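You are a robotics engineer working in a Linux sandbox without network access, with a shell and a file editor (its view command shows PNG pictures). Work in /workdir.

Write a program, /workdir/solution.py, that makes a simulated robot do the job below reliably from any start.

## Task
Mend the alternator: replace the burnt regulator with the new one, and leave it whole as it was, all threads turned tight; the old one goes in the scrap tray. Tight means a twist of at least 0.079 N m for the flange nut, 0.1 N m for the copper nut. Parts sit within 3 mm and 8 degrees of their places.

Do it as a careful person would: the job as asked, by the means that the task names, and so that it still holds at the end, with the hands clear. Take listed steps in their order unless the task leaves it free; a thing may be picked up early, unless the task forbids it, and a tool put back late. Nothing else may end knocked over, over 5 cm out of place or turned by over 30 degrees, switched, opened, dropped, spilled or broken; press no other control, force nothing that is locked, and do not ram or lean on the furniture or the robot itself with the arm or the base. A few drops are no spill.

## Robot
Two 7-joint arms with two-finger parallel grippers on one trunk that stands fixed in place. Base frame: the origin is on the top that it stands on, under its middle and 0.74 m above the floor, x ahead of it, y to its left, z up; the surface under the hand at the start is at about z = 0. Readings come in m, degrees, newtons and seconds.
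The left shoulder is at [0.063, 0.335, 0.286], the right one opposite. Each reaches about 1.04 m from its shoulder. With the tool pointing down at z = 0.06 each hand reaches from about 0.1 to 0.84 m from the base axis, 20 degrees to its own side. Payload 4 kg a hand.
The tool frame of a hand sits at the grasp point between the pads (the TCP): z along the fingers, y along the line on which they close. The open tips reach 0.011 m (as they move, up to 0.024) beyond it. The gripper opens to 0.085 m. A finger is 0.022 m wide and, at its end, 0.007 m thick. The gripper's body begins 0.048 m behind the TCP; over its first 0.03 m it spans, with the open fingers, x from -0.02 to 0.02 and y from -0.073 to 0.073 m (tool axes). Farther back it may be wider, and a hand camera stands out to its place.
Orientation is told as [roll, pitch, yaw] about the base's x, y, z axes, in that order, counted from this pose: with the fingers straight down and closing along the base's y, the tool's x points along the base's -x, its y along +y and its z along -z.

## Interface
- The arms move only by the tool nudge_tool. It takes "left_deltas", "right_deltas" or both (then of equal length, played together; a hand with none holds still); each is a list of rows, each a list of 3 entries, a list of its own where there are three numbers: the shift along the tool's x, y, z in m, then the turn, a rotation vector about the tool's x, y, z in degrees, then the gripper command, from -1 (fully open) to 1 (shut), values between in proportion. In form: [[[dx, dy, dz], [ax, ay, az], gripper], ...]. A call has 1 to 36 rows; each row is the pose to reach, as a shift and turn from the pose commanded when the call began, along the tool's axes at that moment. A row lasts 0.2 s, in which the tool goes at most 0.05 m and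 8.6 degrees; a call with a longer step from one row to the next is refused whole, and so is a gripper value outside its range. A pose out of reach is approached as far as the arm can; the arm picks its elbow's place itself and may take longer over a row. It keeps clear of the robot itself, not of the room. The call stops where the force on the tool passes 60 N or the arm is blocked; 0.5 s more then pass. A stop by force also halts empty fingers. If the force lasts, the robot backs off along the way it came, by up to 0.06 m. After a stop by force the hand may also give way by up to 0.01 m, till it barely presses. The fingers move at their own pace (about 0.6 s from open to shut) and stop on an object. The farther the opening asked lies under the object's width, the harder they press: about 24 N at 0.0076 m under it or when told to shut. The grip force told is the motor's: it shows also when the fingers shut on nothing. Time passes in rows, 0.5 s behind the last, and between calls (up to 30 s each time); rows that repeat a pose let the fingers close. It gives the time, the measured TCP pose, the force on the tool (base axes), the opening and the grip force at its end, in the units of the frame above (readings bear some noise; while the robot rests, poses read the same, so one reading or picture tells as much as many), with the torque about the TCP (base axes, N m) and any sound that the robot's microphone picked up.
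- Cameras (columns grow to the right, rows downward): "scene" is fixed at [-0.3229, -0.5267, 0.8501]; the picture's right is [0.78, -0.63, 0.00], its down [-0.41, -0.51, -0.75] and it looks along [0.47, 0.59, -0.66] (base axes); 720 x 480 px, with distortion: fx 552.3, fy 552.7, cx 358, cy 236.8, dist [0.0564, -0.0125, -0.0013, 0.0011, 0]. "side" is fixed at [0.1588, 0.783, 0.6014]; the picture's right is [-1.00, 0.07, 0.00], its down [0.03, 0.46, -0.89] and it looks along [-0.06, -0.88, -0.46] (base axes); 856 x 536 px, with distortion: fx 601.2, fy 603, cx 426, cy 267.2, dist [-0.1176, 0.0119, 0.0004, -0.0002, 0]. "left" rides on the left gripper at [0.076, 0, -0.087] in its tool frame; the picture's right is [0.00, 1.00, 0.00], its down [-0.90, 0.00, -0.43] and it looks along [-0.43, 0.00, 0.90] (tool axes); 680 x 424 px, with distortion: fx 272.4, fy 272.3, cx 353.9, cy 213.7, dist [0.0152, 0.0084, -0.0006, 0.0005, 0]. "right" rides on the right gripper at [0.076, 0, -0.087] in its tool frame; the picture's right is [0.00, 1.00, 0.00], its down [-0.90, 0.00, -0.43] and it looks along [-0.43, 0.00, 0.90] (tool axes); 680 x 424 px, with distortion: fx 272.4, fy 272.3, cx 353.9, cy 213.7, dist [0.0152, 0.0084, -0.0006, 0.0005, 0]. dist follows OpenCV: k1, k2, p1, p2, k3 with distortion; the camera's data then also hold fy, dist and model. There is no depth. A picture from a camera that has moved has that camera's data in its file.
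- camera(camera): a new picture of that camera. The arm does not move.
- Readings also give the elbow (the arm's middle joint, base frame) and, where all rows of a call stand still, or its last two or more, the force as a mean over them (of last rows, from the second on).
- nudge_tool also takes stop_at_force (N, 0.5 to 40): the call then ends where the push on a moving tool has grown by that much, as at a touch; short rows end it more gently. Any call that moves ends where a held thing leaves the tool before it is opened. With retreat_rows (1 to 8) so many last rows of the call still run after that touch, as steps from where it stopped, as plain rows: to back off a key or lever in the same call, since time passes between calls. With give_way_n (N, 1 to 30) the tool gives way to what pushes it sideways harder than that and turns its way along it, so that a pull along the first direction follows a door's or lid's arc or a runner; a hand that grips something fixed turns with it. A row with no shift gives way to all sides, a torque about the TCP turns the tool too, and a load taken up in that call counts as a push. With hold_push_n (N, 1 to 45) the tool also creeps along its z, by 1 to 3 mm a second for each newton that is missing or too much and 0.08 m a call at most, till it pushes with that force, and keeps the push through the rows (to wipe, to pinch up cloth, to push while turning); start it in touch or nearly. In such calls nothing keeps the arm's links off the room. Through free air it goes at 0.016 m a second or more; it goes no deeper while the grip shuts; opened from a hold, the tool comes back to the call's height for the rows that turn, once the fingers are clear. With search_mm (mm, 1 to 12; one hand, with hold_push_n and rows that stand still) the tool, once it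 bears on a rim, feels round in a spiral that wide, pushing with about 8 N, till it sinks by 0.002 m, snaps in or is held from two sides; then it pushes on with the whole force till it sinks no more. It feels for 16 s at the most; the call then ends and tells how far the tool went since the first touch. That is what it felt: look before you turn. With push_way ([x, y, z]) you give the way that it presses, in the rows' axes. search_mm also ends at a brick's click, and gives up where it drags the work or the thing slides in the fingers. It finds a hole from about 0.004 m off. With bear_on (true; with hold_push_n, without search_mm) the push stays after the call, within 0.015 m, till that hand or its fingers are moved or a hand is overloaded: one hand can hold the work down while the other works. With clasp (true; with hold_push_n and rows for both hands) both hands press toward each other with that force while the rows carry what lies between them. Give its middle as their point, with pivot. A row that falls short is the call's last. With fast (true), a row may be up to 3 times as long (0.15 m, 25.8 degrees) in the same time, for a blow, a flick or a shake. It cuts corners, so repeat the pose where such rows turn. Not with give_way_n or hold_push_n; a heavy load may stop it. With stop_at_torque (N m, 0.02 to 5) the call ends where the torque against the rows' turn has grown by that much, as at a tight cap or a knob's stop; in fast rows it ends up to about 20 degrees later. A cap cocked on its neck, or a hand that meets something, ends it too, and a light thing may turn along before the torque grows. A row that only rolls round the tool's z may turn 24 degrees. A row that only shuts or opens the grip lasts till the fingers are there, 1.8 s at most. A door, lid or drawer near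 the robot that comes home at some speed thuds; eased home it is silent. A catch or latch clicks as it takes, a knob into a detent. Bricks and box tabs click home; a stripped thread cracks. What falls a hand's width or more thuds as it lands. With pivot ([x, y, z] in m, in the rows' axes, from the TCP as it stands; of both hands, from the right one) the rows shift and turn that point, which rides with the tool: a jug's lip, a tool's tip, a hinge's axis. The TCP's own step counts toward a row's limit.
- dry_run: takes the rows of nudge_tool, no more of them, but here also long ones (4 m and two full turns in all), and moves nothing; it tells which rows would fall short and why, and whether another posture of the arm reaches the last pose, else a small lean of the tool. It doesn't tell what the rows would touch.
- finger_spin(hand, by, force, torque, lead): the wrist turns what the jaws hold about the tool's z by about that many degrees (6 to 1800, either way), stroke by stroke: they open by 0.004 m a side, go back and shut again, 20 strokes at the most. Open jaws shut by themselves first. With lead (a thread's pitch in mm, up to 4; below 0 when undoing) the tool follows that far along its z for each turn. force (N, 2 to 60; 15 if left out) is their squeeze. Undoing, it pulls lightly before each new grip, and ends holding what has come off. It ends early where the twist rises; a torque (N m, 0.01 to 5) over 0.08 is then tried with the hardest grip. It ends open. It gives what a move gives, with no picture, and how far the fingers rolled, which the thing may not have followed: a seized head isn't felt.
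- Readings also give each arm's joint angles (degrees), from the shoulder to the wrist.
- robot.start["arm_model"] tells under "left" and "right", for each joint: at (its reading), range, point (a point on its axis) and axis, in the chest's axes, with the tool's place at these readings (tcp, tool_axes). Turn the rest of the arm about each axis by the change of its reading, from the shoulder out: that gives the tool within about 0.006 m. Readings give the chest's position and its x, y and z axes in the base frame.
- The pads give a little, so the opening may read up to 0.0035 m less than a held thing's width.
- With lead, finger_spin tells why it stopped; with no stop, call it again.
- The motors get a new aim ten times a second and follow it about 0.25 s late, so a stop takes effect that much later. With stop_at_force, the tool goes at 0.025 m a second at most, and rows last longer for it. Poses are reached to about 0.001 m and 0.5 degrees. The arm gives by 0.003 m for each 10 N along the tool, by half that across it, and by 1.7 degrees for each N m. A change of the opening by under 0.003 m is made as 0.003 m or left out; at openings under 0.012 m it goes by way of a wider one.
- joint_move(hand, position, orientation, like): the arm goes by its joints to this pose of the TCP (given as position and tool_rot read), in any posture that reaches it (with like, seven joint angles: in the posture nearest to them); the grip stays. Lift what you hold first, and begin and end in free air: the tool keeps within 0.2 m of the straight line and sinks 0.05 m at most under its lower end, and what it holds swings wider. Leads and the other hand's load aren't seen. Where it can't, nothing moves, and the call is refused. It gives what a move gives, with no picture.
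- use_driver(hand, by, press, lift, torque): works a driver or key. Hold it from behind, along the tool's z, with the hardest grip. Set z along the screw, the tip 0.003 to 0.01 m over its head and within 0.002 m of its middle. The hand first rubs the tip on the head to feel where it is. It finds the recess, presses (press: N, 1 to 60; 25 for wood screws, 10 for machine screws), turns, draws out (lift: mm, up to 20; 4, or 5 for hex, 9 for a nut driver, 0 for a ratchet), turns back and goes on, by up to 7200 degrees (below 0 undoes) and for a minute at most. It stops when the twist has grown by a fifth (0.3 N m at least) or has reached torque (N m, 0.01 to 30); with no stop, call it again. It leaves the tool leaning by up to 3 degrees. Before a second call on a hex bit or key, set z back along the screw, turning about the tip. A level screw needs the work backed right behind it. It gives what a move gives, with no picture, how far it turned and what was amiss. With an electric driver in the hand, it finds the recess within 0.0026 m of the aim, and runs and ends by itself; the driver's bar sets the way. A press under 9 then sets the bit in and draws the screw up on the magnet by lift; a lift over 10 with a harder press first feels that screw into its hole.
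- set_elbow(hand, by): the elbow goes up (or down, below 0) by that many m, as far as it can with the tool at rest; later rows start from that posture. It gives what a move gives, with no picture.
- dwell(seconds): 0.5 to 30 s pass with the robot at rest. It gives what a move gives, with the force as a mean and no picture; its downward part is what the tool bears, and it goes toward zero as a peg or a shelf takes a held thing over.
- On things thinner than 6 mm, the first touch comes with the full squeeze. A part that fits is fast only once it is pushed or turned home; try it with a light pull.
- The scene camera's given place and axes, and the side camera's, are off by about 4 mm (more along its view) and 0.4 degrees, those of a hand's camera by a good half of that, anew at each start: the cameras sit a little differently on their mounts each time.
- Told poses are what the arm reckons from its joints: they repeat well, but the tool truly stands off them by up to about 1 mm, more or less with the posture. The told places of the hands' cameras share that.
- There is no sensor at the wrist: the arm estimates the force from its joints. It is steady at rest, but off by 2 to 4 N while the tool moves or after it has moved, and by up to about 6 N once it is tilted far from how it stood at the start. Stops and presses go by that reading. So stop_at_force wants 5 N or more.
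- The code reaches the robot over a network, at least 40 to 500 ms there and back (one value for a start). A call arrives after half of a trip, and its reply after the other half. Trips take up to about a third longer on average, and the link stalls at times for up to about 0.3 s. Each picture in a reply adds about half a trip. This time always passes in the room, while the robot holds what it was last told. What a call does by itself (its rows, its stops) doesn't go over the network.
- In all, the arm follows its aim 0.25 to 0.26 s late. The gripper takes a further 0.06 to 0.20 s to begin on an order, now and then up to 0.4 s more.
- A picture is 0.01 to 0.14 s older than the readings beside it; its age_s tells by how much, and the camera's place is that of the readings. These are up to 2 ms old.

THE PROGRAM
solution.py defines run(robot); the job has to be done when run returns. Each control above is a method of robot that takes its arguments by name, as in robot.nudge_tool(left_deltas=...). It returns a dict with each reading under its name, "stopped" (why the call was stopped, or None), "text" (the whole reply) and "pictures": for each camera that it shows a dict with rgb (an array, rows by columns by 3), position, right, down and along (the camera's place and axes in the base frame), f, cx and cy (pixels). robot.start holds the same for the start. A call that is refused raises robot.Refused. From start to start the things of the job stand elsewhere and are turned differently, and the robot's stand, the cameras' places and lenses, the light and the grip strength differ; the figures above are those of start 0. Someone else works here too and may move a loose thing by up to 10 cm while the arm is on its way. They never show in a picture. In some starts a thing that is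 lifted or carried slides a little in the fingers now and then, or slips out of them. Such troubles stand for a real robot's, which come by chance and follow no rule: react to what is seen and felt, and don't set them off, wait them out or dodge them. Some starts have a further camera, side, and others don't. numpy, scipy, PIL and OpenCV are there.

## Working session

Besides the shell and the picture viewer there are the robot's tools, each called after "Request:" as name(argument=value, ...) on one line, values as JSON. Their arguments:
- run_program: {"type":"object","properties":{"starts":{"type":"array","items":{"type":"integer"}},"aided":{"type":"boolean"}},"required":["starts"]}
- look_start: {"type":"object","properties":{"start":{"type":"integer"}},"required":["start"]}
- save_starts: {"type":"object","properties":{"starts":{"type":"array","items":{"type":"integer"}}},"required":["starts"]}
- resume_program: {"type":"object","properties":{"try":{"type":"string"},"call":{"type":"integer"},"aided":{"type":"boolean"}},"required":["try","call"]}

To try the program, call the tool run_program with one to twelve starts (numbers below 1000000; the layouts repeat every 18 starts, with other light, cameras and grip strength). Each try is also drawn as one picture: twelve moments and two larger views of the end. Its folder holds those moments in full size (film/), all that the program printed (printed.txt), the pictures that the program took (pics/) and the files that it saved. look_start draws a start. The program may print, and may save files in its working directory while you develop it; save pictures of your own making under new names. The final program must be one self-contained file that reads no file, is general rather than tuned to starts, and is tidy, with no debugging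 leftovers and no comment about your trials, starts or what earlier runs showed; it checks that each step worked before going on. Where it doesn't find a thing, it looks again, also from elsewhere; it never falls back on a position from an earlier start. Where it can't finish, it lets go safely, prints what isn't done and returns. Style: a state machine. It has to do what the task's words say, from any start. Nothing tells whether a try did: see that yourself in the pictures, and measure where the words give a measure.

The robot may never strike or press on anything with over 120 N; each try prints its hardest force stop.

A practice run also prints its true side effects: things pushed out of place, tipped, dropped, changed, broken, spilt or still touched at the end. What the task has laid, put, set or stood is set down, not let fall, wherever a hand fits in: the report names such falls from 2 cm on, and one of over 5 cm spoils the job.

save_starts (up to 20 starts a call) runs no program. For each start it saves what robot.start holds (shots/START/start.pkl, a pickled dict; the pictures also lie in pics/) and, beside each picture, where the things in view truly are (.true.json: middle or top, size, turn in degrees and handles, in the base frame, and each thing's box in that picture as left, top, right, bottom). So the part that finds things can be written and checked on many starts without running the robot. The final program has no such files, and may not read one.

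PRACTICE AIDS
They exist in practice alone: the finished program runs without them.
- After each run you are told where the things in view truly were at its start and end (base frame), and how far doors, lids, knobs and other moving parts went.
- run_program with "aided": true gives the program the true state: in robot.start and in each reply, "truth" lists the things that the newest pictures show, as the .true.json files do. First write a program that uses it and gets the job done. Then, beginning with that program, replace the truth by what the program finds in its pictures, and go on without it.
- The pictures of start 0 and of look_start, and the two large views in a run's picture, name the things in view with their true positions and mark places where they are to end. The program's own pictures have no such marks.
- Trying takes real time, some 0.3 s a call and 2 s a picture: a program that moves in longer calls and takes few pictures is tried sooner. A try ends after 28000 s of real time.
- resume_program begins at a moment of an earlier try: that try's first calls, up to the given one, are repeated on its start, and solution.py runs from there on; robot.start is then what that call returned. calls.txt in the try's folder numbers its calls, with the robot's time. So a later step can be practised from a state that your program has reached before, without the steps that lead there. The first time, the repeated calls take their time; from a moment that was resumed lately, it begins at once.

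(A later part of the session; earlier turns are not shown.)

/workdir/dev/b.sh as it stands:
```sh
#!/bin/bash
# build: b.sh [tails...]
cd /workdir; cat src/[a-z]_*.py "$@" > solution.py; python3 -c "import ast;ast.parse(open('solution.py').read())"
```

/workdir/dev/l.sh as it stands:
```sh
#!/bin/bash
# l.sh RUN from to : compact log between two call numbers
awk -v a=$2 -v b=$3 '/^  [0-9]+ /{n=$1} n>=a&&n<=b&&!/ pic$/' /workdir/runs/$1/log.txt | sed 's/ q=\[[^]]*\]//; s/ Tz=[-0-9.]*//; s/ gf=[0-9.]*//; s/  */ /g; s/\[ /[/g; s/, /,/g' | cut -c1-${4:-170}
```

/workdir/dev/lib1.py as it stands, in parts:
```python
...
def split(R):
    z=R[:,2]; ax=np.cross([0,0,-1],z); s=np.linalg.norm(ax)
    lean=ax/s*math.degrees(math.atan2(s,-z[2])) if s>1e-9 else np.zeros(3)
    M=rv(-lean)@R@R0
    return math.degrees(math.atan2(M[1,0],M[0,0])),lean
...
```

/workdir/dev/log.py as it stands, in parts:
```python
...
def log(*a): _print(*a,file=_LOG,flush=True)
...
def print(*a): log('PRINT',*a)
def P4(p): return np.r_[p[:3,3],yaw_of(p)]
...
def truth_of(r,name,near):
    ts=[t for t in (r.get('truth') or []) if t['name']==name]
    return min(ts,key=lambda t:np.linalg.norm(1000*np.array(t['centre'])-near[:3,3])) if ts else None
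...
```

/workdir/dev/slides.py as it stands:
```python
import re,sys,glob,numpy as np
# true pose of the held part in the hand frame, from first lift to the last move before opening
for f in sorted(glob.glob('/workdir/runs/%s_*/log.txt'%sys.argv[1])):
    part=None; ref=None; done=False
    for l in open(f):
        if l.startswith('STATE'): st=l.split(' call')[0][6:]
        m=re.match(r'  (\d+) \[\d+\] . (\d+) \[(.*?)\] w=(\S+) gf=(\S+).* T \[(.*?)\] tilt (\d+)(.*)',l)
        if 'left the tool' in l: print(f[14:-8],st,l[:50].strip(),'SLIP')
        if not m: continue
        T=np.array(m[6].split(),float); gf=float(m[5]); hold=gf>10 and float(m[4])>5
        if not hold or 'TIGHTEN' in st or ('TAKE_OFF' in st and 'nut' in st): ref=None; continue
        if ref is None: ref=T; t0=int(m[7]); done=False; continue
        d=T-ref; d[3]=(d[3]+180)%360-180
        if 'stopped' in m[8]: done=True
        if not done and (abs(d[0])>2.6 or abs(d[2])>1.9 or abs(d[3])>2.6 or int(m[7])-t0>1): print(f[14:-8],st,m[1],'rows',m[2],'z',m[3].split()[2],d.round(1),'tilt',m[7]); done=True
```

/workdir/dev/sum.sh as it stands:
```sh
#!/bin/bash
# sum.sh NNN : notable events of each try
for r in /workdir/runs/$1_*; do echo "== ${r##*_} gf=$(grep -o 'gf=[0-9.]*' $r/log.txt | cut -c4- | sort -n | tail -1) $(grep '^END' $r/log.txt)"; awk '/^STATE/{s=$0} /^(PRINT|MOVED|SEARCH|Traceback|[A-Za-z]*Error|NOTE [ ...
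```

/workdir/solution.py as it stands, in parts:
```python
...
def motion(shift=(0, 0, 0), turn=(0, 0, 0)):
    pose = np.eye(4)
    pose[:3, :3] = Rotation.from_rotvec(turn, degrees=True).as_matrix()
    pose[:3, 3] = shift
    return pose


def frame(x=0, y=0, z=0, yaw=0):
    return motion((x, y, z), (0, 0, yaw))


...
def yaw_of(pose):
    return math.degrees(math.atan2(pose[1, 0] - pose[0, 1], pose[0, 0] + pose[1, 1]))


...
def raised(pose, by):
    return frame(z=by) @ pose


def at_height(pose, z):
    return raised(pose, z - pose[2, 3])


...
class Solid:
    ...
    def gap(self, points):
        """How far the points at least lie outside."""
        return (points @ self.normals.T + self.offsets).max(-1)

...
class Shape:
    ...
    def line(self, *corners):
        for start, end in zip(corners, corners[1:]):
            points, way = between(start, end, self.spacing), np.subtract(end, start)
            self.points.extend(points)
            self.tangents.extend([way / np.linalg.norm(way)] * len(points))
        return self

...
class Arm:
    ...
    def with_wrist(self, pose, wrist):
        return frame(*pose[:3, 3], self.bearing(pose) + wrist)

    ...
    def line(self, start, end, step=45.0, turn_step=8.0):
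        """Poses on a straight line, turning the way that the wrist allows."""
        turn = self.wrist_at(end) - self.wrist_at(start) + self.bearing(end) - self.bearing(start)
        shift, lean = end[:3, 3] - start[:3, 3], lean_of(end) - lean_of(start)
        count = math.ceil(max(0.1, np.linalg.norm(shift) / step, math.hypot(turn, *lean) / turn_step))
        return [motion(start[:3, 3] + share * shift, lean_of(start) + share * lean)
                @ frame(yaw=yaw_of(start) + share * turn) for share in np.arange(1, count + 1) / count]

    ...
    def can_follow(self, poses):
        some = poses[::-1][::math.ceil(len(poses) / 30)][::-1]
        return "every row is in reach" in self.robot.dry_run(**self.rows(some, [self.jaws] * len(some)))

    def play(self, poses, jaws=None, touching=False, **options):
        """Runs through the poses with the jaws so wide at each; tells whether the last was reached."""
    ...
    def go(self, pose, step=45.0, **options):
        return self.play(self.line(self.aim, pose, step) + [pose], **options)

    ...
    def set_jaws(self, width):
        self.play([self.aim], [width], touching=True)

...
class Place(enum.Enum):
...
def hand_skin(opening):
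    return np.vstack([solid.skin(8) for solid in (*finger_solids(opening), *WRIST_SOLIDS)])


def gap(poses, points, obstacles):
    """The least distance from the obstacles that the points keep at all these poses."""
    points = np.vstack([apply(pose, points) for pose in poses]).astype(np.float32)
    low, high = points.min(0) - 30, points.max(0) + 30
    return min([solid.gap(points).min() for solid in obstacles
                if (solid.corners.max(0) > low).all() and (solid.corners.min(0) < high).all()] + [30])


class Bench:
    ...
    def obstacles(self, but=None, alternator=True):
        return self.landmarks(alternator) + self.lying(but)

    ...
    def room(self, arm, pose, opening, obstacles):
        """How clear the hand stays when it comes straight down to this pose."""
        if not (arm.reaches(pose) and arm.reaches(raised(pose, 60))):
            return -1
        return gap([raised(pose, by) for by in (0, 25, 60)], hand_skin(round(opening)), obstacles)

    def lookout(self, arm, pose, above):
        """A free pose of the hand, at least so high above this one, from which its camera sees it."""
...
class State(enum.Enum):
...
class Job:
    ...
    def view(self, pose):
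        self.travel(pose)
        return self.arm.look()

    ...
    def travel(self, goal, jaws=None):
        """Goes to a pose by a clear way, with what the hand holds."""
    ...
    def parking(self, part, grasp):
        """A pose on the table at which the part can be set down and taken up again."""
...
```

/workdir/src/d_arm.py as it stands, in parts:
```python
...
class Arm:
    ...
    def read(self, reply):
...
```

```bash
cd /workdir && cat > dev/fits.py <<'E'
import re,sys,glob,collections
C=collections.defaultdict(list)
for f in sorted(glob.glob('/workdir/runs/%s_*/log.txt'%sys.argv[1])):
    for blk in open(f).read().split('STATE ')[1:]:
        if blk.startswith('FIT'):
            name=blk[4:blk.index(' call')]; n=blk.count(' pic\n')-(0 if 'nut' in name or 'go on' in blk or 'left the' in blk else 1)
            C[name].append(str(n) if n==1 else '%d(%s)'%(n,f.split('start')[1].split('/')[0]))
for k,v in C.items(): print(k,v.count('1'),'x1',[x for x in v if x!='1'])
E
python3 dev/fits.py 023; dev/b.sh dev/log.py
```

```text
new regulator 12 x1 []
slip ring guard 6 x1 ['7(15)', '7(16)', '2(4)', '6(79)', '7(81)']
alternator cover 8 x1 ['0(75)']
flange nut 15 x1 ['2(75)']
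insulating bush 14 x1 ['7(75)', '7(75)']
copper nut 9 x1 []
```

Request:
run_program(starts=[10,15,81,82,83,84,85,86,87,88,89,90], aided=true)

```text
start 10: the program ran to its end; ended at 1773 s after 871 calls; force stops 0; side effects: none; picture: runs/024_start10/film.png
truly, at the start (base frame, m): new regulator middle [0.063, -0.105, 0.012], turned 20.0 degrees; alternator cover middle [0.2, 0.12, 0.153], turned -90.0 degrees; insulating bush middle [0.235, 0.15, 0.167], turned -90.0 degrees; flange nut middle [0.174, 0.16, 0.165], turned -90.0 degrees; flange nut middle [0.174, 0.08, 0.165], turned -90.0 degrees; copper nut middle [0.235, 0.15, 0.177], turned -90.0 degrees; burnt regulator middle [0.167, 0.12, 0.146], turned -90.0 degrees; scrap top [0.219, -0.135, 0.004], turned -96.0 degrees; alternator leaflet middle [0.436, 0.085, 0.133], turned -83.0 degrees; bearing cap middle [0.435, -0.21, 0.01], turned -92.0 degrees; scrap tray middle [0.219, -0.135, 0.015], turned -96.0 degrees
truly, at the end (base frame, m): 
end PICK_UP copper nut 1773

start 15: the program ran to its end; ended at 1075 s after 408 calls; force stops 0; side effects: none; picture: runs/024_start15/film.png
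truly, at the start (base frame, m): new regulator middle [0.084, -0.097, 0.012], turned -74.0 degrees; alternator cover middle [0.2, 0.12, 0.153], turned -90.0 degrees; insulating bush middle [0.235, 0.15, 0.167], turned -90.0 degrees; flange nut middle [0.174, 0.16, 0.165], turned -90.0 degrees; flange nut middle [0.174, 0.08, 0.165], turned -90.0 degrees; copper nut middle [0.235, 0.15, 0.177], turned -90.0 degrees; burnt regulator middle [0.167, 0.12, 0.146], turned -90.0 degrees; scrap top [0.234, -0.102, 0.004], turned -125.0 degrees; alternator leaflet middle [0.453, 0.245, 0.133], turned -88.0 degrees
truly, at the end (base frame, m): new regulator middle [0.167, 0.12, 0.146], turned -90.0 degrees; alternator cover middle [0.201, 0.12, 0.153], turned -90.0 degrees; insulating bush middle [0.234, 0.15, 0.167], turned -91.0 degrees; flange nut middle [0.174, 0.16, 0.165], turned 114.0 degrees; flange nut middle [0.174, 0.08, 0.165], turned 162.0 degrees; copper nut middle [0.235, 0.15, 0.177], turned 115.0 degrees; burnt regulator middle [0.232, -0.099, 0.016], turned -157.0 degrees; scrap top [0.234, -0.102, 0.004], turned -125.0 degrees; clear lid middle [0.24, -0.445, 0.032], turned -90.0 degrees; fuse board leaflet middle [0.474, -0.7, 0.133], turned -90.0 degrees; black relay middle [0.105, -0.51, 0.026], turned -90.0 degrees; grey relay middle [0.105, -0.45, 0.026], turned -90.0 degrees
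end INSPECT burnt regulator 1075

start 81: the program ran to its end; ended at 1073 s after 368 calls; force stops 0; side effects: none; picture: runs/024_start81/film.png
truly, at the start (base frame, m): new regulator middle [0.002, -0.124, 0.012], turned -96.0 degrees; alternator cover middle [0.15, 0.07, 0.153], turned -90.0 degrees; insulating bush middle [0.185, 0.1, 0.167], turned -90.0 degrees; flange nut middle [0.124, 0.11, 0.165], turned -90.0 degrees; flange nut middle [0.124, 0.03, 0.165], turned -90.0 degrees; copper nut middle [0.185, 0.1, 0.177], turned -90.0 degrees; burnt regulator middle [0.117, 0.07, 0.146], turned -90.0 degrees; scrap top [0.142, -0.147, 0.004], turned -73.0 degrees; alternator leaflet middle [0.383, 0.103, 0.133], turned -100.0 degrees; bearing cap middle [0.385, -0.26, 0.01], turned -92.0 degrees; scrap tray middle [0.142, -0.147, 0.015], turned -73.0 degrees
truly, at the end (base frame, m): new regulator middle [0.117, 0.07, 0.146], turned -90.0 degrees; alternator cover middle [0.15, 0.069, 0.153], turned -90.0 degrees; insulating bush middle [0.185, 0.099, 0.167], turned -92.0 degrees; flange nut middle [0.124, 0.11, 0.165], turned 163.0 degrees; flange nut middle [0.124, 0.03, 0.165], turned 157.0 degrees; copper nut middle [0.185, 0.1, 0.177], turned 167.0 degrees; burnt regulator middle [0.139, -0.142, 0.016], turned -162.0 degrees; scrap top [0.142, -0.147, 0.004], turned -73.0 degrees; clear lid middle [0.19, -0.495, 0.032], turned -90.0 degrees; fuse board leaflet middle [0.424, -0.75, 0.133], turned -90.0 degrees; camshaft middle [0.218, 0.745, 0.041], turned 0.0 degrees
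end INSPECT burnt regulator 1073

start 82: the program ran to its end; ended at 2123 s after 723 calls; force stops 0; side effects: none; picture: runs/024_start82/film.png
truly, at the start (base frame, m): new regulator middle [0.063, -0.105, 0.012], turned 20.0 degrees; slip ring guard middle [0.198, 0.12, 0.146], turned -90.0 degrees; alternator cover middle [0.2, 0.12, 0.153], turned -90.0 degrees; insulating bush middle [0.235, 0.15, 0.167], turned -90.0 degrees; flange nut middle [0.174, 0.16, 0.165], turned -90.0 degrees; flange nut middle [0.174, 0.08, 0.165], turned -90.0 degrees; copper nut middle [0.235, 0.15, 0.177], turned -90.0 degrees; burnt regulator middle [0.167, 0.12, 0.146], turned -90.0 degrees; scrap top [0.219, -0.135, 0.004], turned -96.0 degrees; alternator leaflet middle [0.436, 0.085, 0.133], turned -83.0 degrees; bearing cap middle [0.435, -0.21, 0.01], turned -92.0 degrees
truly, at the end (base frame, m): new regulator middle [0.167, 0.12, 0.146], turned -90.0 degrees; alternator cover middle [0.201, 0.12, 0.153], turned -90.0 degrees; insulating bush middle [0.235, 0.15, 0.167], turned -104.0 degrees; flange nut middle [0.174, 0.16, 0.165], turned -60.0 degrees; flange nut middle [0.174, 0.08, 0.165], turned 49.0 degrees; copper nut middle [0.235, 0.15, 0.177], turned 121.0 degrees; burnt regulator middle [0.22, -0.132, 0.016], turned 172.0 degrees; scrap top [0.219, -0.135, 0.004], turned -96.0 degrees; clear lid middle [0.24, -0.445, 0.032], turned -90.0 degrees; fuse board leaflet middle [0.474, -0.7, 0.133], turned -90.0 degrees; black relay middle [0.105, -0.51, 0.026], turned -90.0 degrees; grey relay middle [0.105, -0.45, 0.026], turned -90.0 degrees
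end INSPECT burnt regulator 2123

start 83: the program ran to its end; ended at 1162 s after 411 calls; force stops 0; side effects: none; picture: runs/024_start83/film.png
truly, at the start (base frame, m): new regulator middle [0.056, -0.185, 0.012], turned 74.0 degrees; slip ring guard middle [0.198, 0.12, 0.146], turned -90.0 degrees; alternator cover middle [0.2, 0.12, 0.153], turned -90.0 degrees; insulating bush middle [0.235, 0.15, 0.167], turned -90.0 degrees; flange nut middle [0.174, 0.16, 0.165], turned -90.0 degrees; flange nut middle [0.174, 0.08, 0.165], turned -90.0 degrees; copper nut middle [0.235, 0.15, 0.177], turned -90.0 degrees; burnt regulator middle [0.167, 0.12, 0.146], turned -90.0 degrees; scrap top [0.186, -0.11, 0.004], turned -90.0 degrees; alternator leaflet middle [0.459, 0.135, 0.133], turned -82.0 degrees
truly, at the end (base frame, m): new regulator middle [0.168, 0.12, 0.146], turned -90.0 degrees; slip ring guard middle [0.198, 0.12, 0.146], turned -89.0 degrees; alternator cover middle [0.2, 0.12, 0.153], turned -91.0 degrees; insulating bush middle [0.235, 0.151, 0.167], turned -77.0 degrees; flange nut middle [0.174, 0.16, 0.165], turned 56.0 degrees; flange nut middle [0.174, 0.08, 0.165], turned 164.0 degrees; copper nut middle [0.235, 0.15, 0.177], turned 117.0 degrees; burnt regulator middle [0.187, -0.105, 0.016], turned -178.0 degrees; scrap top [0.186, -0.11, 0.004], turned -90.0 degrees; clear lid middle [0.24, -0.445, 0.032], turned -90.0 degrees; fuse board leaflet middle [0.474, -0.7, 0.133], turned -90.0 degrees; black relay middle [0.105, -0.51, 0.026], turned -90.0 degrees; grey relay middle [0.105, -0.45, 0.026], turned -90.0 degrees
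end INSPECT burnt regulator 1162

start 84: the program ran to its end; ended at 1874 s after 787 calls; force stops 0; side effects: al burnt was dropped, not set down; picture: runs/024_start84/film.png
truly, at the start (base frame, m): new regulator middle [0.044, -0.183, 0.012], turned 3.0 degrees; alternator cover middle [0.2, 0.02, 0.153], turned -90.0 degrees; insulating bush middle [0.235, 0.05, 0.167], turned -90.0 degrees; flange nut middle [0.174, 0.06, 0.165], turned -90.0 degrees; flange nut middle [0.174, -0.02, 0.165], turned -90.0 degrees; copper nut middle [0.235, 0.05, 0.177], turned -90.0 degrees; burnt regulator middle [0.167, 0.02, 0.146], turned -90.0 degrees; scrap top [0.193, -0.18, 0.004], turned -93.0 degrees; alternator leaflet middle [0.418, -0.02, 0.133], turned -92.0 degrees; scrap tray middle [0.193, -0.18, 0.015], turned -93.0 degrees; bearing cap middle [0.435, -0.31, 0.01], turned -92.0 degrees
truly, at the end (base frame, m): new regulator middle [0.044, -0.183, 0.012], turned 3.0 degrees; slip ring guard middle [0.197, -0.319, 0.012], turned -150.0 degrees; alternator cover middle [0.32, 0.315, 0.024], turned -30.0 degrees; insulating bush middle [0.072, -0.109, 0.006], turned -119.0 degrees; flange nut middle [0.024, -0.1, 0.004], turned 59.0 degrees; flange nut middle [0.307, -0.281, 0.004], turned 30.0 degrees; copper nut middle [0.273, 0.175, 0.005], turned 30.0 degrees; burnt regulator middle [0.198, -0.224, 0.016], turned 149.0 degrees; scrap top [0.193, -0.188, 0.004], turned -93.0 degrees; clear lid middle [0.24, -0.545, 0.032], turned -90.0 degrees; camshaft middle [0.268, 0.695, 0.041], turned 0.0 degrees; grey relay middle [0.105, -0.55, 0.026], turned -90.0 degrees; black relay middle [0.105, -0.61, 0.026], turned -90.0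 degrees; camshaft rest middle [0.323, 0.695, 0.02], turned 0.0 degrees
end SEARCH burnt regulator 1874

start 85: the program ran to its end; ended at 1057 s after 398 calls; force stops 0; side effects: none; picture: runs/024_start85/film.png
truly, at the start (base frame, m): new regulator middle [0.11, -0.121, 0.012], turned -138.0 degrees; slip ring guard middle [0.198, 0.07, 0.146], turned -90.0 degrees; alternator cover middle [0.2, 0.07, 0.153], turned -90.0 degrees; insulating bush middle [0.235, 0.1, 0.167], turned -90.0 degrees; flange nut middle [0.174, 0.11, 0.165], turned -90.0 degrees; flange nut middle [0.174, 0.03, 0.165], turned -90.0 degrees; copper nut middle [0.235, 0.1, 0.177], turned -90.0 degrees; burnt regulator middle [0.167, 0.07, 0.146], turned -90.0 degrees; scrap top [0.289, -0.16, 0.004], turned -92.0 degrees; alternator leaflet middle [0.491, 0.019, 0.133], turned -86.0 degrees; scrap tray middle [0.289, -0.16, 0.015], turned -92.0 degrees; bearing cap middle [0.435, -0.26, 0.01], turned -92.0 degrees
truly, at the end (base frame, m): new regulator middle [0.167, 0.07, 0.146], turned -90.0 degrees; slip ring guard middle [0.197, 0.069, 0.146], turned -89.0 degrees; alternator cover middle [0.2, 0.07, 0.153], turned -91.0 degrees; insulating bush middle [0.235, 0.099, 0.167], turned -84.0 degrees; flange nut middle [0.174, 0.11, 0.165], turned 171.0 degrees; flange nut middle [0.174, 0.03, 0.165], turned 162.0 degrees; copper nut middle [0.235, 0.1, 0.177], turned 112.0 degrees; burnt regulator middle [0.283, -0.163, 0.016], turned 179.0 degrees; scrap top [0.289, -0.16, 0.004], turned -92.0 degrees; clear lid middle [0.24, -0.495, 0.032], turned -90.0 degrees; grey relay middle [0.105, -0.5, 0.026], turned -90.0 degrees; black relay middle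 [0.105, -0.56, 0.026], turned -90.0 degrees; camshaft middle [0.268, 0.745, 0.041], turned 0.0 degrees; fuse board leaflet middle [0.474, -0.75, 0.133], turned -90.0 degrees
end INSPECT burnt regulator 1057

start 86: the program ran to its end; ended at 989 s after 396 calls; force stops 0; side effects: none; picture: runs/024_start86/film.png
truly, at the start (base frame, m): new regulator middle [0.101, -0.202, 0.012], turned -121.0 degrees; slip ring guard middle [0.148, 0.12, 0.146], turned -90.0 degrees; alternator cover middle [0.15, 0.12, 0.153], turned -90.0 degrees; insulating bush middle [0.185, 0.15, 0.167], turned -90.0 degrees; flange nut middle [0.124, 0.16, 0.165], turned -90.0 degrees; flange nut middle [0.124, 0.08, 0.165], turned -90.0 degrees; copper nut middle [0.185, 0.15, 0.177], turned -90.0 degrees; burnt regulator middle [0.117, 0.12, 0.146], turned -90.0 degrees; scrap top [0.189, -0.06, 0.004], turned -4.0 degrees; alternator leaflet middle [0.46, 0.119, 0.133], turned -85.0 degrees; bearing cap middle [0.385, -0.21, 0.01], turned -92.0 degrees
truly, at the end (base frame, m): new regulator middle [0.118, 0.12, 0.146], turned -90.0 degrees; slip ring guard middle [0.149, 0.12, 0.146], turned -91.0 degrees; alternator cover middle [0.15, 0.119, 0.153], turned -90.0 degrees; insulating bush middle [0.185, 0.149, 0.167], turned -83.0 degrees; flange nut middle [0.124, 0.16, 0.165], turned 167.0 degrees; flange nut middle [0.124, 0.08, 0.165], turned 159.0 degrees; copper nut middle [0.185, 0.15, 0.177], turned 114.0 degrees; burnt regulator middle [0.185, -0.053, 0.016], turned -169.0 degrees; scrap top [0.189, -0.06, 0.004], turned -4.0 degrees; fuse board leaflet middle [0.424, -0.7, 0.133], turned -90.0 degrees; clear lid middle [0.19,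 -0.445, 0.032], turned -90.0 degrees
end INSPECT burnt regulator 989

start 87: the program ran to its end; ended at 1120 s after 393 calls; force stops 0; side effects: none; picture: runs/024_start87/film.png
truly, at the start (base frame, m): new regulator middle [0.084, -0.097, 0.012], turned -74.0 degrees; slip ring guard middle [0.198, 0.12, 0.146], turned -90.0 degrees; alternator cover middle [0.2, 0.12, 0.153], turned -90.0 degrees; insulating bush middle [0.235, 0.15, 0.167], turned -90.0 degrees; flange nut middle [0.174, 0.16, 0.165], turned -90.0 degrees; flange nut middle [0.174, 0.08, 0.165], turned -90.0 degrees; copper nut middle [0.235, 0.15, 0.177], turned -90.0 degrees; burnt regulator middle [0.167, 0.12, 0.146], turned -90.0 degrees; scrap top [0.234, -0.102, 0.004], turned -125.0 degrees; alternator leaflet middle [0.453, 0.245, 0.133], turned -88.0 degrees; bearing cap middle [0.435, -0.21, 0.01], turned -92.0 degrees
truly, at the end (base frame, m): new regulator middle [0.167, 0.12, 0.146], turned -90.0 degrees; slip ring guard middle [0.197, 0.12, 0.146], turned -89.0 degrees; alternator cover middle [0.201, 0.12, 0.153], turned -90.0 degrees; insulating bush middle [0.235, 0.15, 0.167], turned -91.0 degrees; flange nut middle [0.174, 0.16, 0.165], turned 113.0 degrees; flange nut middle [0.174, 0.08, 0.165], turned 161.0 degrees; copper nut middle [0.235, 0.15, 0.177], turned 113.0 degrees; burnt regulator middle [0.23, -0.1, 0.016], turned -157.0 degrees; scrap top [0.234, -0.102, 0.004], turned -125.0 degrees; clear lid middle [0.24, -0.445, 0.032], turned -90.0 degrees; fuse board leaflet middle [0.474, -0.7, 0.133], turned -90.0 degrees; black relay middle [0.105, -0.51, 0.026], turned -90.0 degrees; grey relay middle [0.105, -0.45, 0.026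], turned -90.0 degrees
end INSPECT burnt regulator 1119

start 88: the program ran to its end; ended at 1064 s after 404 calls; force stops 0; side effects: none; picture: runs/024_start88/film.png
truly, at the start (base frame, m): new regulator middle [0.252, 0.059, 0.012], turned 74.0 degrees; alternator cover middle [0.15, 0.07, 0.153], turned -90.0 degrees; insulating bush middle [0.185, 0.1, 0.167], turned -90.0 degrees; flange nut middle [0.124, 0.11, 0.165], turned -90.0 degrees; flange nut middle [0.124, 0.03, 0.165], turned -90.0 degrees; copper nut middle [0.185, 0.1, 0.177], turned -90.0 degrees; burnt regulator middle [0.117, 0.07, 0.146], turned -90.0 degrees; scrap top [0.206, -0.132, 0.004], turned -105.0 degrees; alternator leaflet middle [0.439, 0.004, 0.133], turned -88.0 degrees; scrap tray middle [0.206, -0.132, 0.015], turned -105.0 degrees; bearing cap middle [0.385, -0.26, 0.01], turned -92.0 degrees
truly, at the end (base frame, m): new regulator middle [0.117, 0.07, 0.146], turned -90.0 degrees; slip ring guard middle [0.148, 0.07, 0.146], turned -89.0 degrees; alternator cover middle [0.15, 0.07, 0.153], turned -90.0 degrees; insulating bush middle [0.185, 0.1, 0.167], turned -88.0 degrees; flange nut middle [0.124, 0.11, 0.165], turned 165.0 degrees; flange nut middle [0.124, 0.03, 0.165], turned 157.0 degrees; copper nut middle [0.185, 0.1, 0.177], turned 169.0 degrees; burnt regulator middle [0.204, -0.135, 0.016], turned -135.0 degrees; scrap top [0.206, -0.132, 0.004], turned -105.0 degrees; clear lid middle [0.19, -0.495, 0.032], turned -90.0 degrees; fuse board leaflet middle [0.424, -0.75, 0.133], turned -90.0 degrees; camshaft middle [0.218, 0.745, 0.041], turned 0.0 degrees
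end INSPECT burnt regulator 1064

start 89: the program ran to its end; ended at 1019 s after 398 calls; force stops 0; side effects: none; picture: runs/024_start89/film.png
truly, at the start (base frame, m): new regulator middle [0.051, -0.12, 0.012], turned -113.0 degrees; alternator cover middle [0.2, 0.02, 0.153], turned -90.0 degrees; insulating bush middle [0.235, 0.05, 0.167], turned -90.0 degrees; flange nut middle [0.174, 0.06, 0.165], turned -90.0 degrees; flange nut middle [0.174, -0.02, 0.165], turned -90.0 degrees; copper nut middle [0.235, 0.05, 0.177], turned -90.0 degrees; burnt regulator middle [0.167, 0.02, 0.146], turned -90.0 degrees; scrap top [0.196, -0.183, 0.004], turned -173.0 degrees; alternator leaflet middle [0.45, -0.021, 0.133], turned -74.0 degrees; scrap tray middle [0.196, -0.183, 0.015], turned -173.0 degrees
truly, at the end (base frame, m): new regulator middle [0.168, 0.02, 0.146], turned -90.0 degrees; slip ring guard middle [0.199, 0.019, 0.146], turned -90.0 degrees; alternator cover middle [0.2, 0.019, 0.153], turned -90.0 degrees; insulating bush middle [0.235, 0.049, 0.167], turned -85.0 degrees; flange nut middle [0.174, 0.06, 0.165], turned 171.0 degrees; flange nut middle [0.174, -0.02, 0.165], turned 166.0 degrees; copper nut middle [0.235, 0.05, 0.177], turned 112.0 degrees; burnt regulator middle [0.193, -0.18, 0.016], turned -158.0 degrees; scrap top [0.196, -0.183, 0.004], turned -173.0 degrees; clear lid middle [0.24, -0.545, 0.032], turned -90.0 degrees; camshaft middle [0.268, 0.695, 0.041], turned 0.0 degrees; grey relay middle [0.105, -0.55, 0.026], turned -90.0 degrees; black relay middle [0.105, -0.61, 0.026], turned -90.0 degrees; camshaft rest middle [0.323, 0.695, 0.02], turned 0.0 degrees
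end INSPECT burnt regulator 1019

start 90: the program ran to its end; ended at 979 s after 377 calls; force stops 0; side effects: none; picture: runs/024_start90/film.png
truly, at the start (base frame, m): new regulator middle [0.009, -0.135, 0.012], turned 38.0 degrees; alternator cover middle [0.15, 0.07, 0.153], turned -90.0 degrees; insulating bush middle [0.185, 0.1, 0.167], turned -90.0 degrees; flange nut middle [0.124, 0.11, 0.165], turned -90.0 degrees; flange nut middle [0.124, 0.03, 0.165], turned -90.0 degrees; copper nut middle [0.185, 0.1, 0.177], turned -90.0 degrees; burnt regulator middle [0.117, 0.07, 0.146], turned -90.0 degrees; scrap top [0.154, -0.165, 0.004], turned -100.0 degrees; alternator leaflet middle [0.423, 0.047, 0.133], turned -106.0 degrees
truly, at the end (base frame, m): new regulator middle [0.117, 0.07, 0.146], turned -90.0 degrees; alternator cover middle [0.151, 0.07, 0.153], turned -90.0 degrees; insulating bush middle [0.185, 0.1, 0.167], turned -77.0 degrees; flange nut middle [0.124, 0.11, 0.165], turned 166.0 degrees; flange nut middle [0.124, 0.03, 0.165], turned 160.0 degrees; copper nut middle [0.185, 0.1, 0.177], turned 170.0 degrees; burnt regulator middle [0.153, -0.163, 0.016], turned 171.0 degrees; scrap top [0.154, -0.165, 0.004], turned -100.0 degrees; clear lid middle [0.19, -0.495, 0.032], turned -90.0 degrees; fuse board leaflet middle [0.424, -0.75, 0.133], turned -90.0 degrees; camshaft middle [0.218, 0.745, 0.041], turned 0.0 degrees
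end INSPECT burnt regulator 979
```

```bash
cd /workdir && sed -i 's/substr(s,7,45)/substr(s,7,index(s," t ")-7)/' dev/sum.sh && dev/sum.sh 024 12 | cut -c1-150; python3 dev/fits.py 024; python3 dev/slides.py 024 | grep SLIP
```

```text
== start10 gf=41.8 END t 1772.8
  PUT_ASIDE copper nut call 57 ::   59 [184] l 30 [300.1 -11.  233.5 -80.5] w=0.0 gf=31.8 F=[-1.0, -0.1, 2.0] Tz=-0.07 q=[29, 23, -36, 97, 15, 65, 11]
  PUT_ASIDE copper nut call 57 :: PRINT copper nut: the arm has not got there (stopped in row 24 (left hand): the held thing left the tool; the comman
  PUT_ASIDE copper nut call 57 :: NOTE HAND [([0.285, 0.015, 0.018], -11.0, 9)]
  TAKE_OFF burnt regulator call 194 ::   202 [564] l 11 [154.4 119.4 186.2   0.1] w=31.6 gf=2.3 F=[-1.1, 0.0, 0.9] Tz=-0.24 q=[-62, -1, -122, 131, -2,
  TAKE_OFF burnt regulator call 194 :: PRINT burnt regulator: it has slipped out of the fingers
  TAKE_OFF burnt regulator call 194 :: NOTE HAND [([0.167, 0.121, 0.146], -90.0, 0)]
  FIT alternator cover call 300 :: PRINT alternator cover: it does not sit in its place
  FIT alternator cover call 300 :: NOTE SEAT [([0.201, 0.12, 0.153], -90.0, 0)]
  PICK_UP copper nut call 442 :: PRINT copper nut: the fingers have not taken it
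  PICK_UP copper nut call 442 :: NOTE LOOSE [([0.305, -0.01, 0.005], 68.0, 180)]
  PICK_UP copper nut call 481 :: PRINT copper nut: the fingers have not taken it
  PICK_UP copper nut call 481 :: NOTE LOOSE [([0.315, -0.015, 0.005], 64.0, 180)]
== start15 gf=42.6 END t 1075.1
  FIT slip ring guard call 221 :: PRINT slip ring guard: it does not sit in its place
  FIT slip ring guard call 221 :: NOTE SEAT [([0.198, 0.12, 0.146], -97.0, 0)]
== start81 gf=28.6 END t 1072.9
== start82 gf=34.8 END t 2123.2
  TIGHTEN flange nut call 263 :: PRINT flange nut: it does not sit in its place
  TIGHTEN flange nut call 263 :: NOTE SEAT [([0.038, -0.169, 0.004], -75.0, 0), ([0.174, 0.08, 0.165], 168.0, 0)]
  TIGHTEN flange nut call 388 :: PRINT flange nut: it does not sit in its place
  TIGHTEN flange nut call 388 :: NOTE SEAT [([0.174, 0.16, 0.165], 120.0, 0), ([0.174, 0.08, 0.165], 49.0, 0)]
  TIGHTEN flange nut call 463 :: PRINT flange nut: it does not sit in its place
  TIGHTEN flange nut call 463 :: NOTE SEAT [([0.174, 0.16, 0.165], 60.0, 0), ([0.174, 0.08, 0.165], 49.0, 0)]
  TIGHTEN flange nut call 538 :: PRINT flange nut: it does not sit in its place
  TIGHTEN flange nut call 538 :: NOTE SEAT [([0.174, 0.16, 0.165], 0.0, 0), ([0.174, 0.08, 0.165], 49.0, 0)]
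  TAKE_OFF flange nut call 566 :: PRINT flange nut: it has slipped out of the fingers
  TAKE_OFF flange nut call 566 :: NOTE SEAT [([0.174, 0.16, 0.168], -117.0, 0), ([0.174, 0.08, 0.165], 49.0, 0)]
== start83 gf=40.6 END t 1162.2
  PUT_ASIDE flange nut call 105 ::   107 [331] l 27 [324.2  85.  233.2 -59.7] w=0.0 gf=30.5 F=[-1.2, 0.8, -0.2] Tz=0.19 q=[-95, -20, -121, 106, -19, 6
  PUT_ASIDE flange nut call 105 :: PRINT flange nut: the arm has not got there (stopped in row 23 (left hand): the held thing left the tool; the comma
  PUT_ASIDE flange nut call 105 :: NOTE HAND [([0.318, 0.088, 0.016], 10.0, 0), ([0.174, 0.08, 0.165], -90.0, 0)]
== start84 gf=27.4 END t 1873.9
  SCRAP burnt regulator call 185 ::   190 [496] l 9 [ 193.6 -166.7  166.8  -93.1] w=0.0 gf=20.9 F=[0.4, 0.7, -0.1] Tz=-0.1 q=[53, 41, -38, 83, 26, 65,
  SCRAP burnt regulator call 185 :: PRINT burnt regulator: the arm has not got there (stopped in row 6 (left hand): the held thing left the tool; the 
  SCRAP burnt regulator call 185 :: NOTE HAND [([0.198, -0.224, 0.016], 149.0, 180)]
  SEARCH burnt regulator call 192 :: PRINT burnt regulator: it is not to be found
  SEARCH burnt regulator call 192 :: NOTE UNKNOWN [([0.198, -0.224, 0.016], 149.0, 180)]
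  SEARCH burnt regulator call 264 :: PRINT burnt regulator: it is not to be found
  SEARCH burnt regulator call 264 :: NOTE UNKNOWN [([0.198, -0.224, 0.016], 149.0, 180)]
  SEARCH burnt regulator call 340 :: PRINT burnt regulator: it is not to be found
  SEARCH burnt regulator call 340 :: NOTE UNKNOWN [([0.198, -0.224, 0.016], 149.0, 180)]
  SEARCH burnt regulator call 412 :: PRINT burnt regulator: it is not to be found
  SEARCH burnt regulator call 412 :: NOTE UNKNOWN [([0.198, -0.224, 0.016], 149.0, 180)]
  SEARCH burnt regulator call 483 :: PRINT burnt regulator: it is not to be found
== start85 gf=37.5 END t 1057.0
  PICK_UP new regulator call 181 :: PRINT new regulator: it has slipped out of the fingers
  PICK_UP new regulator call 181 :: NOTE HAND [([0.11, -0.122, 0.015], -137.0, 0)]
== start86 gf=28.6 END t 988.7
  PICK_UP alternator cover call 217 :: PRINT alternator cover: the fingers have not taken it
  PICK_UP alternator cover call 217 :: NOTE LOOSE [([0.293, -0.27, 0.024], -105.0, 0)]
== start87 gf=43.5 END t 1119.4
== start88 gf=24.6 END t 1064.0
  PICK_UP new regulator call 182 :: PRINT new regulator: it is not where it was
  PICK_UP new regulator call 182 :: NOTE LOOSE [([0.296, 0.08, 0.012], 74.0, 0)]
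== start89 gf=26.5 END t 1019.3
  FIT slip ring guard call 225 :: PRINT slip ring guard: it does not sit in its place
  FIT slip ring guard call 225 :: NOTE SEAT [([0.199, 0.019, 0.146], -90.0, 0)]
== start90 gf=23.6 END t 978.9
new regulator 11 x1 []
slip ring guard 12 x1 []
alternator cover 12 x1 []
flange nut 26 x1 []
insulating bush 11 x1 []
copper nut 10 x1 []
024_start10 PUT_ASIDE copper nut 59 [184] l 30 [300.1 -11.  233.5 -80.5] w=0.0 gf SLIP
024_start10 PUT_ASIDE copper nut PRINT copper nut: the arm has not got there (stopp SLIP
024_start10 TAKE_OFF burnt regulator 202 [564] l 11 [154.4 119.4 186.2   0.1] w=31.6 SLIP
024_start83 PUT_ASIDE flange nut 107 [331] l 27 [324.2  85.  233.2 -59.7] w=0.0 g SLIP
024_start83 PUT_ASIDE flange nut PRINT flange nut: the arm has not got there (stopp SLIP
024_start84 SCRAP burnt regulator 190 [496] l 9 [ 193.6 -166.7  166.8  -93.1] w=0. SLIP
024_start84 SCRAP burnt regulator PRINT burnt regulator: the arm has not got there ( SLIP
```

```bash
cd /workdir && cp solution.py tmp/sol_024.py && mkdir -p bak && cp -r src bak/src_024 && cat > dev/drop.py <<'E'


# dev: drop every part with a lean and photograph how it lies
_rng=np.random.default_rng()
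class DropJob(Job):
    def true(self,part,near):
        return truth_of(self.arm.robot.last,part.name,near)
    def put_aside(self):
        part,arm=self.part,self.arm
        if part is self.cover: self.bench.kept_free=[]
        pose=self.parking(part,self.grasp); hand=at_height(pose@self.grip,230)
        self.travel(hand)
        if part is not self.cover:
            for _ in range(12):
                a=_rng.uniform(0,2*np.pi); lean=_rng.uniform(50,85)
                goal=motion(hand[:3,3],(lean*np.cos(a),lean*np.sin(a),0))@frame(yaw=yaw_of(hand)); way=arm.line(arm.aim,goal)
                if gap(way,hand_skin(45),self.bench.obstacles())>10 and arm.can_follow(way): arm.play(way); break
        arm.set_jaws(self.grasp.opening+10); arm.robot.dwell(seconds=2); arm.go(hand)
        part.place,part.pose=Place.TRAY if part is self.burnt else Place.LOOSE,pose
        self.state='DROP'
        for above in (220,75,75):
            lo=self.bench.lookout(arm,part.pose,above)
            if above==75 and lo is not None and self.flip:
                alt=arm.with_wrist(raised(part.pose,80),70 if arm.wrist<0 else -70)@frame(x=-20)
                if self.bench.room(arm,alt,85,self.bench.obstacles())>8: lo=alt
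            self.flip=above==75
            if lo is None: continue
            self.view(lo); t=self.true(part,part.pose)
            if t: part.pose=frame(1000*t['centre'][0],1000*t['centre'][1])
        log('DROP',part.name,P4(pose)[:2],t and (t['centre'],t['yaw'],t['tilt']))
        if part is self.new: return State.DONE
        if part is self.burnt: self.part=self.new; return State.PICK_UP
        return State.NEXT
    flip=False
    scrap=put_aside
    def errand(self): return State.PUT_ASIDE
DevJob=DropJob
E
dev/b.sh dev/log.py dev/drop.py; dev/l.sh 024_start82 286 292; dev/l.sh 024_start82 386 416 | grep sight;  dev/l.sh 024_start10 305 312 | grep sight; dev/l.sh 024_start89 230 236 | grep sight; dev/l.sh 024_start15 214 240 | grep sight; grep -h sight runs/024_start82/log.txt | head -7 | cut -c1-140
```

```text
 286 [775] l 4 [174.3 80.2 232.8 -24.4] w=24.0 F=[1.1,-0.9,1.9] T [-0.1 -0.4 -71.8 -77.6] tilt 0 
 sight flange nut 0.52 0.91 vs guess [0.8 2.1 0.3 0. 0. -0. ] vs true [0.8 2.1 0.3 0. ] tilt 0
PRINT flange nut: it does not sit in its place
NOTE SEAT [([0.038,-0.169,0.004],-75.0,0),([0.174,0.08,0.165],168.0,0)]
STATE BACK_OFF flange nut call 287 t 775 cpu 19
 288 [776] l 1 [174.2 80.4 232.7 -24.4] w=24.0 F=[1.0,-1.1,1.7] T [0.1 -0.6 -71.7 -77.6] tilt 0 
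 289 [778] l 5 [173.7 80.5 277.6 -24.4] w=24.0 F=[1.7,-0.4,-0.9] T [0.7 -0.5 -116.6 -77.6] tilt 0 
STATE SEARCH flange nut call 289 t 778 cpu 19
 291 [780] l 10 [165.2 99.6 232.5 -65.6] w=24.0 F=[0.3,0.6,1.2] T [21.6 0. -71.5 -36.4] tilt 0 
 sight flange nut 0.72 0.94 vs guess [1.5 0.8 -2.7 0. 0. -0. ] vs true [1.4 0.8 2.3 0. ] tilt 0
STATE TAKE_OFF flange nut call 292 t 780 cpu 19
 sight flange nut 0.40 0.37 NONE 
 sight alternator cover 0.75 0.87 vs guess [0.9 -2. 0.1 0.7 0.4 -0.3] vs true [0.3 -2.2 0.1 -0.3] tilt 0
 sight slip ring guard 0.68 0.75 vs guess [0.1 -0.7 0.9 4.6 -0.4 2.1] vs true [-1.9 0.5 0.9 1.8] tilt 0
 sight slip ring guard 0.51 0.66 vs guess [0. -0. 0. 0. 0. -0.] vs true [0.7 -0.4 0. 1.7] tilt 0
 sight slip ring guard 0.51 0.71 vs guess [-0.2 0.2 0.3 0.5 1. -2.6] vs true [1.2 1.3 0.9 7.2] tilt 1
 sight slip ring guard 0.74 0.90 vs guess [0.4 0.5 -0.6 -0.1 0.8 -5.2] vs true [0. 0.8 -0.6 1.7] tilt 0
 sight slip ring guard 0.80 0.95 vs guess [3.7 -3.2 -1.4 -2.3 -4.2 -9. ] vs true [3.3 -2.9 3.6 -2. ] tilt 0
 sight slip ring guard 0.72 0.90 vs guess [0.5 2.3 0.8 1.1 0.8 0.7] vs true [4.1 -0.6 4.3 -1.3] tilt 0
    sight copper nut 0.46 0.93 vs guess [ 0.3  1.6  0.  -0.  -0.   0. ] vs true [-0.3  0.6 -0.4  0. ] tilt 0
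    sight copper nut 0.88 0.91 vs guess [ 1.1 -0.8  0.   0.   0.   0. ] vs true [1.4 0.8 0.  0. ] tilt 0
    sight insulating bush 0.92 0.97 vs guess [1.5 1.7 0.  0.  0.  0. ] vs true [2.  1.2 0.  0. ] tilt 0
    sight flange nut 0.47 0.90 vs guess [-1.2 -0.6  0.   0.   0.   0. ] vs true [-1.2  3.2  1.3  0. ] tilt 0
    sight flange nut 0.49 0.66 vs guess [1.5 0.5 0.  0.  0.  0. ] vs true [0.8 0.5 0.  0. ] tilt 0
    sight flange nut 0.70 0.95 vs guess [-0.5  0.3  0.   0.  -0.   0. ] vs true [0.1 2.6 1.1 0. ] tilt 1
    sight flange nut 0.60 0.91 vs guess [ 0.5 -1.6  0.   0.   0.  -0. ] vs true [0.8 0.5 0.  0. ] tilt 0
```

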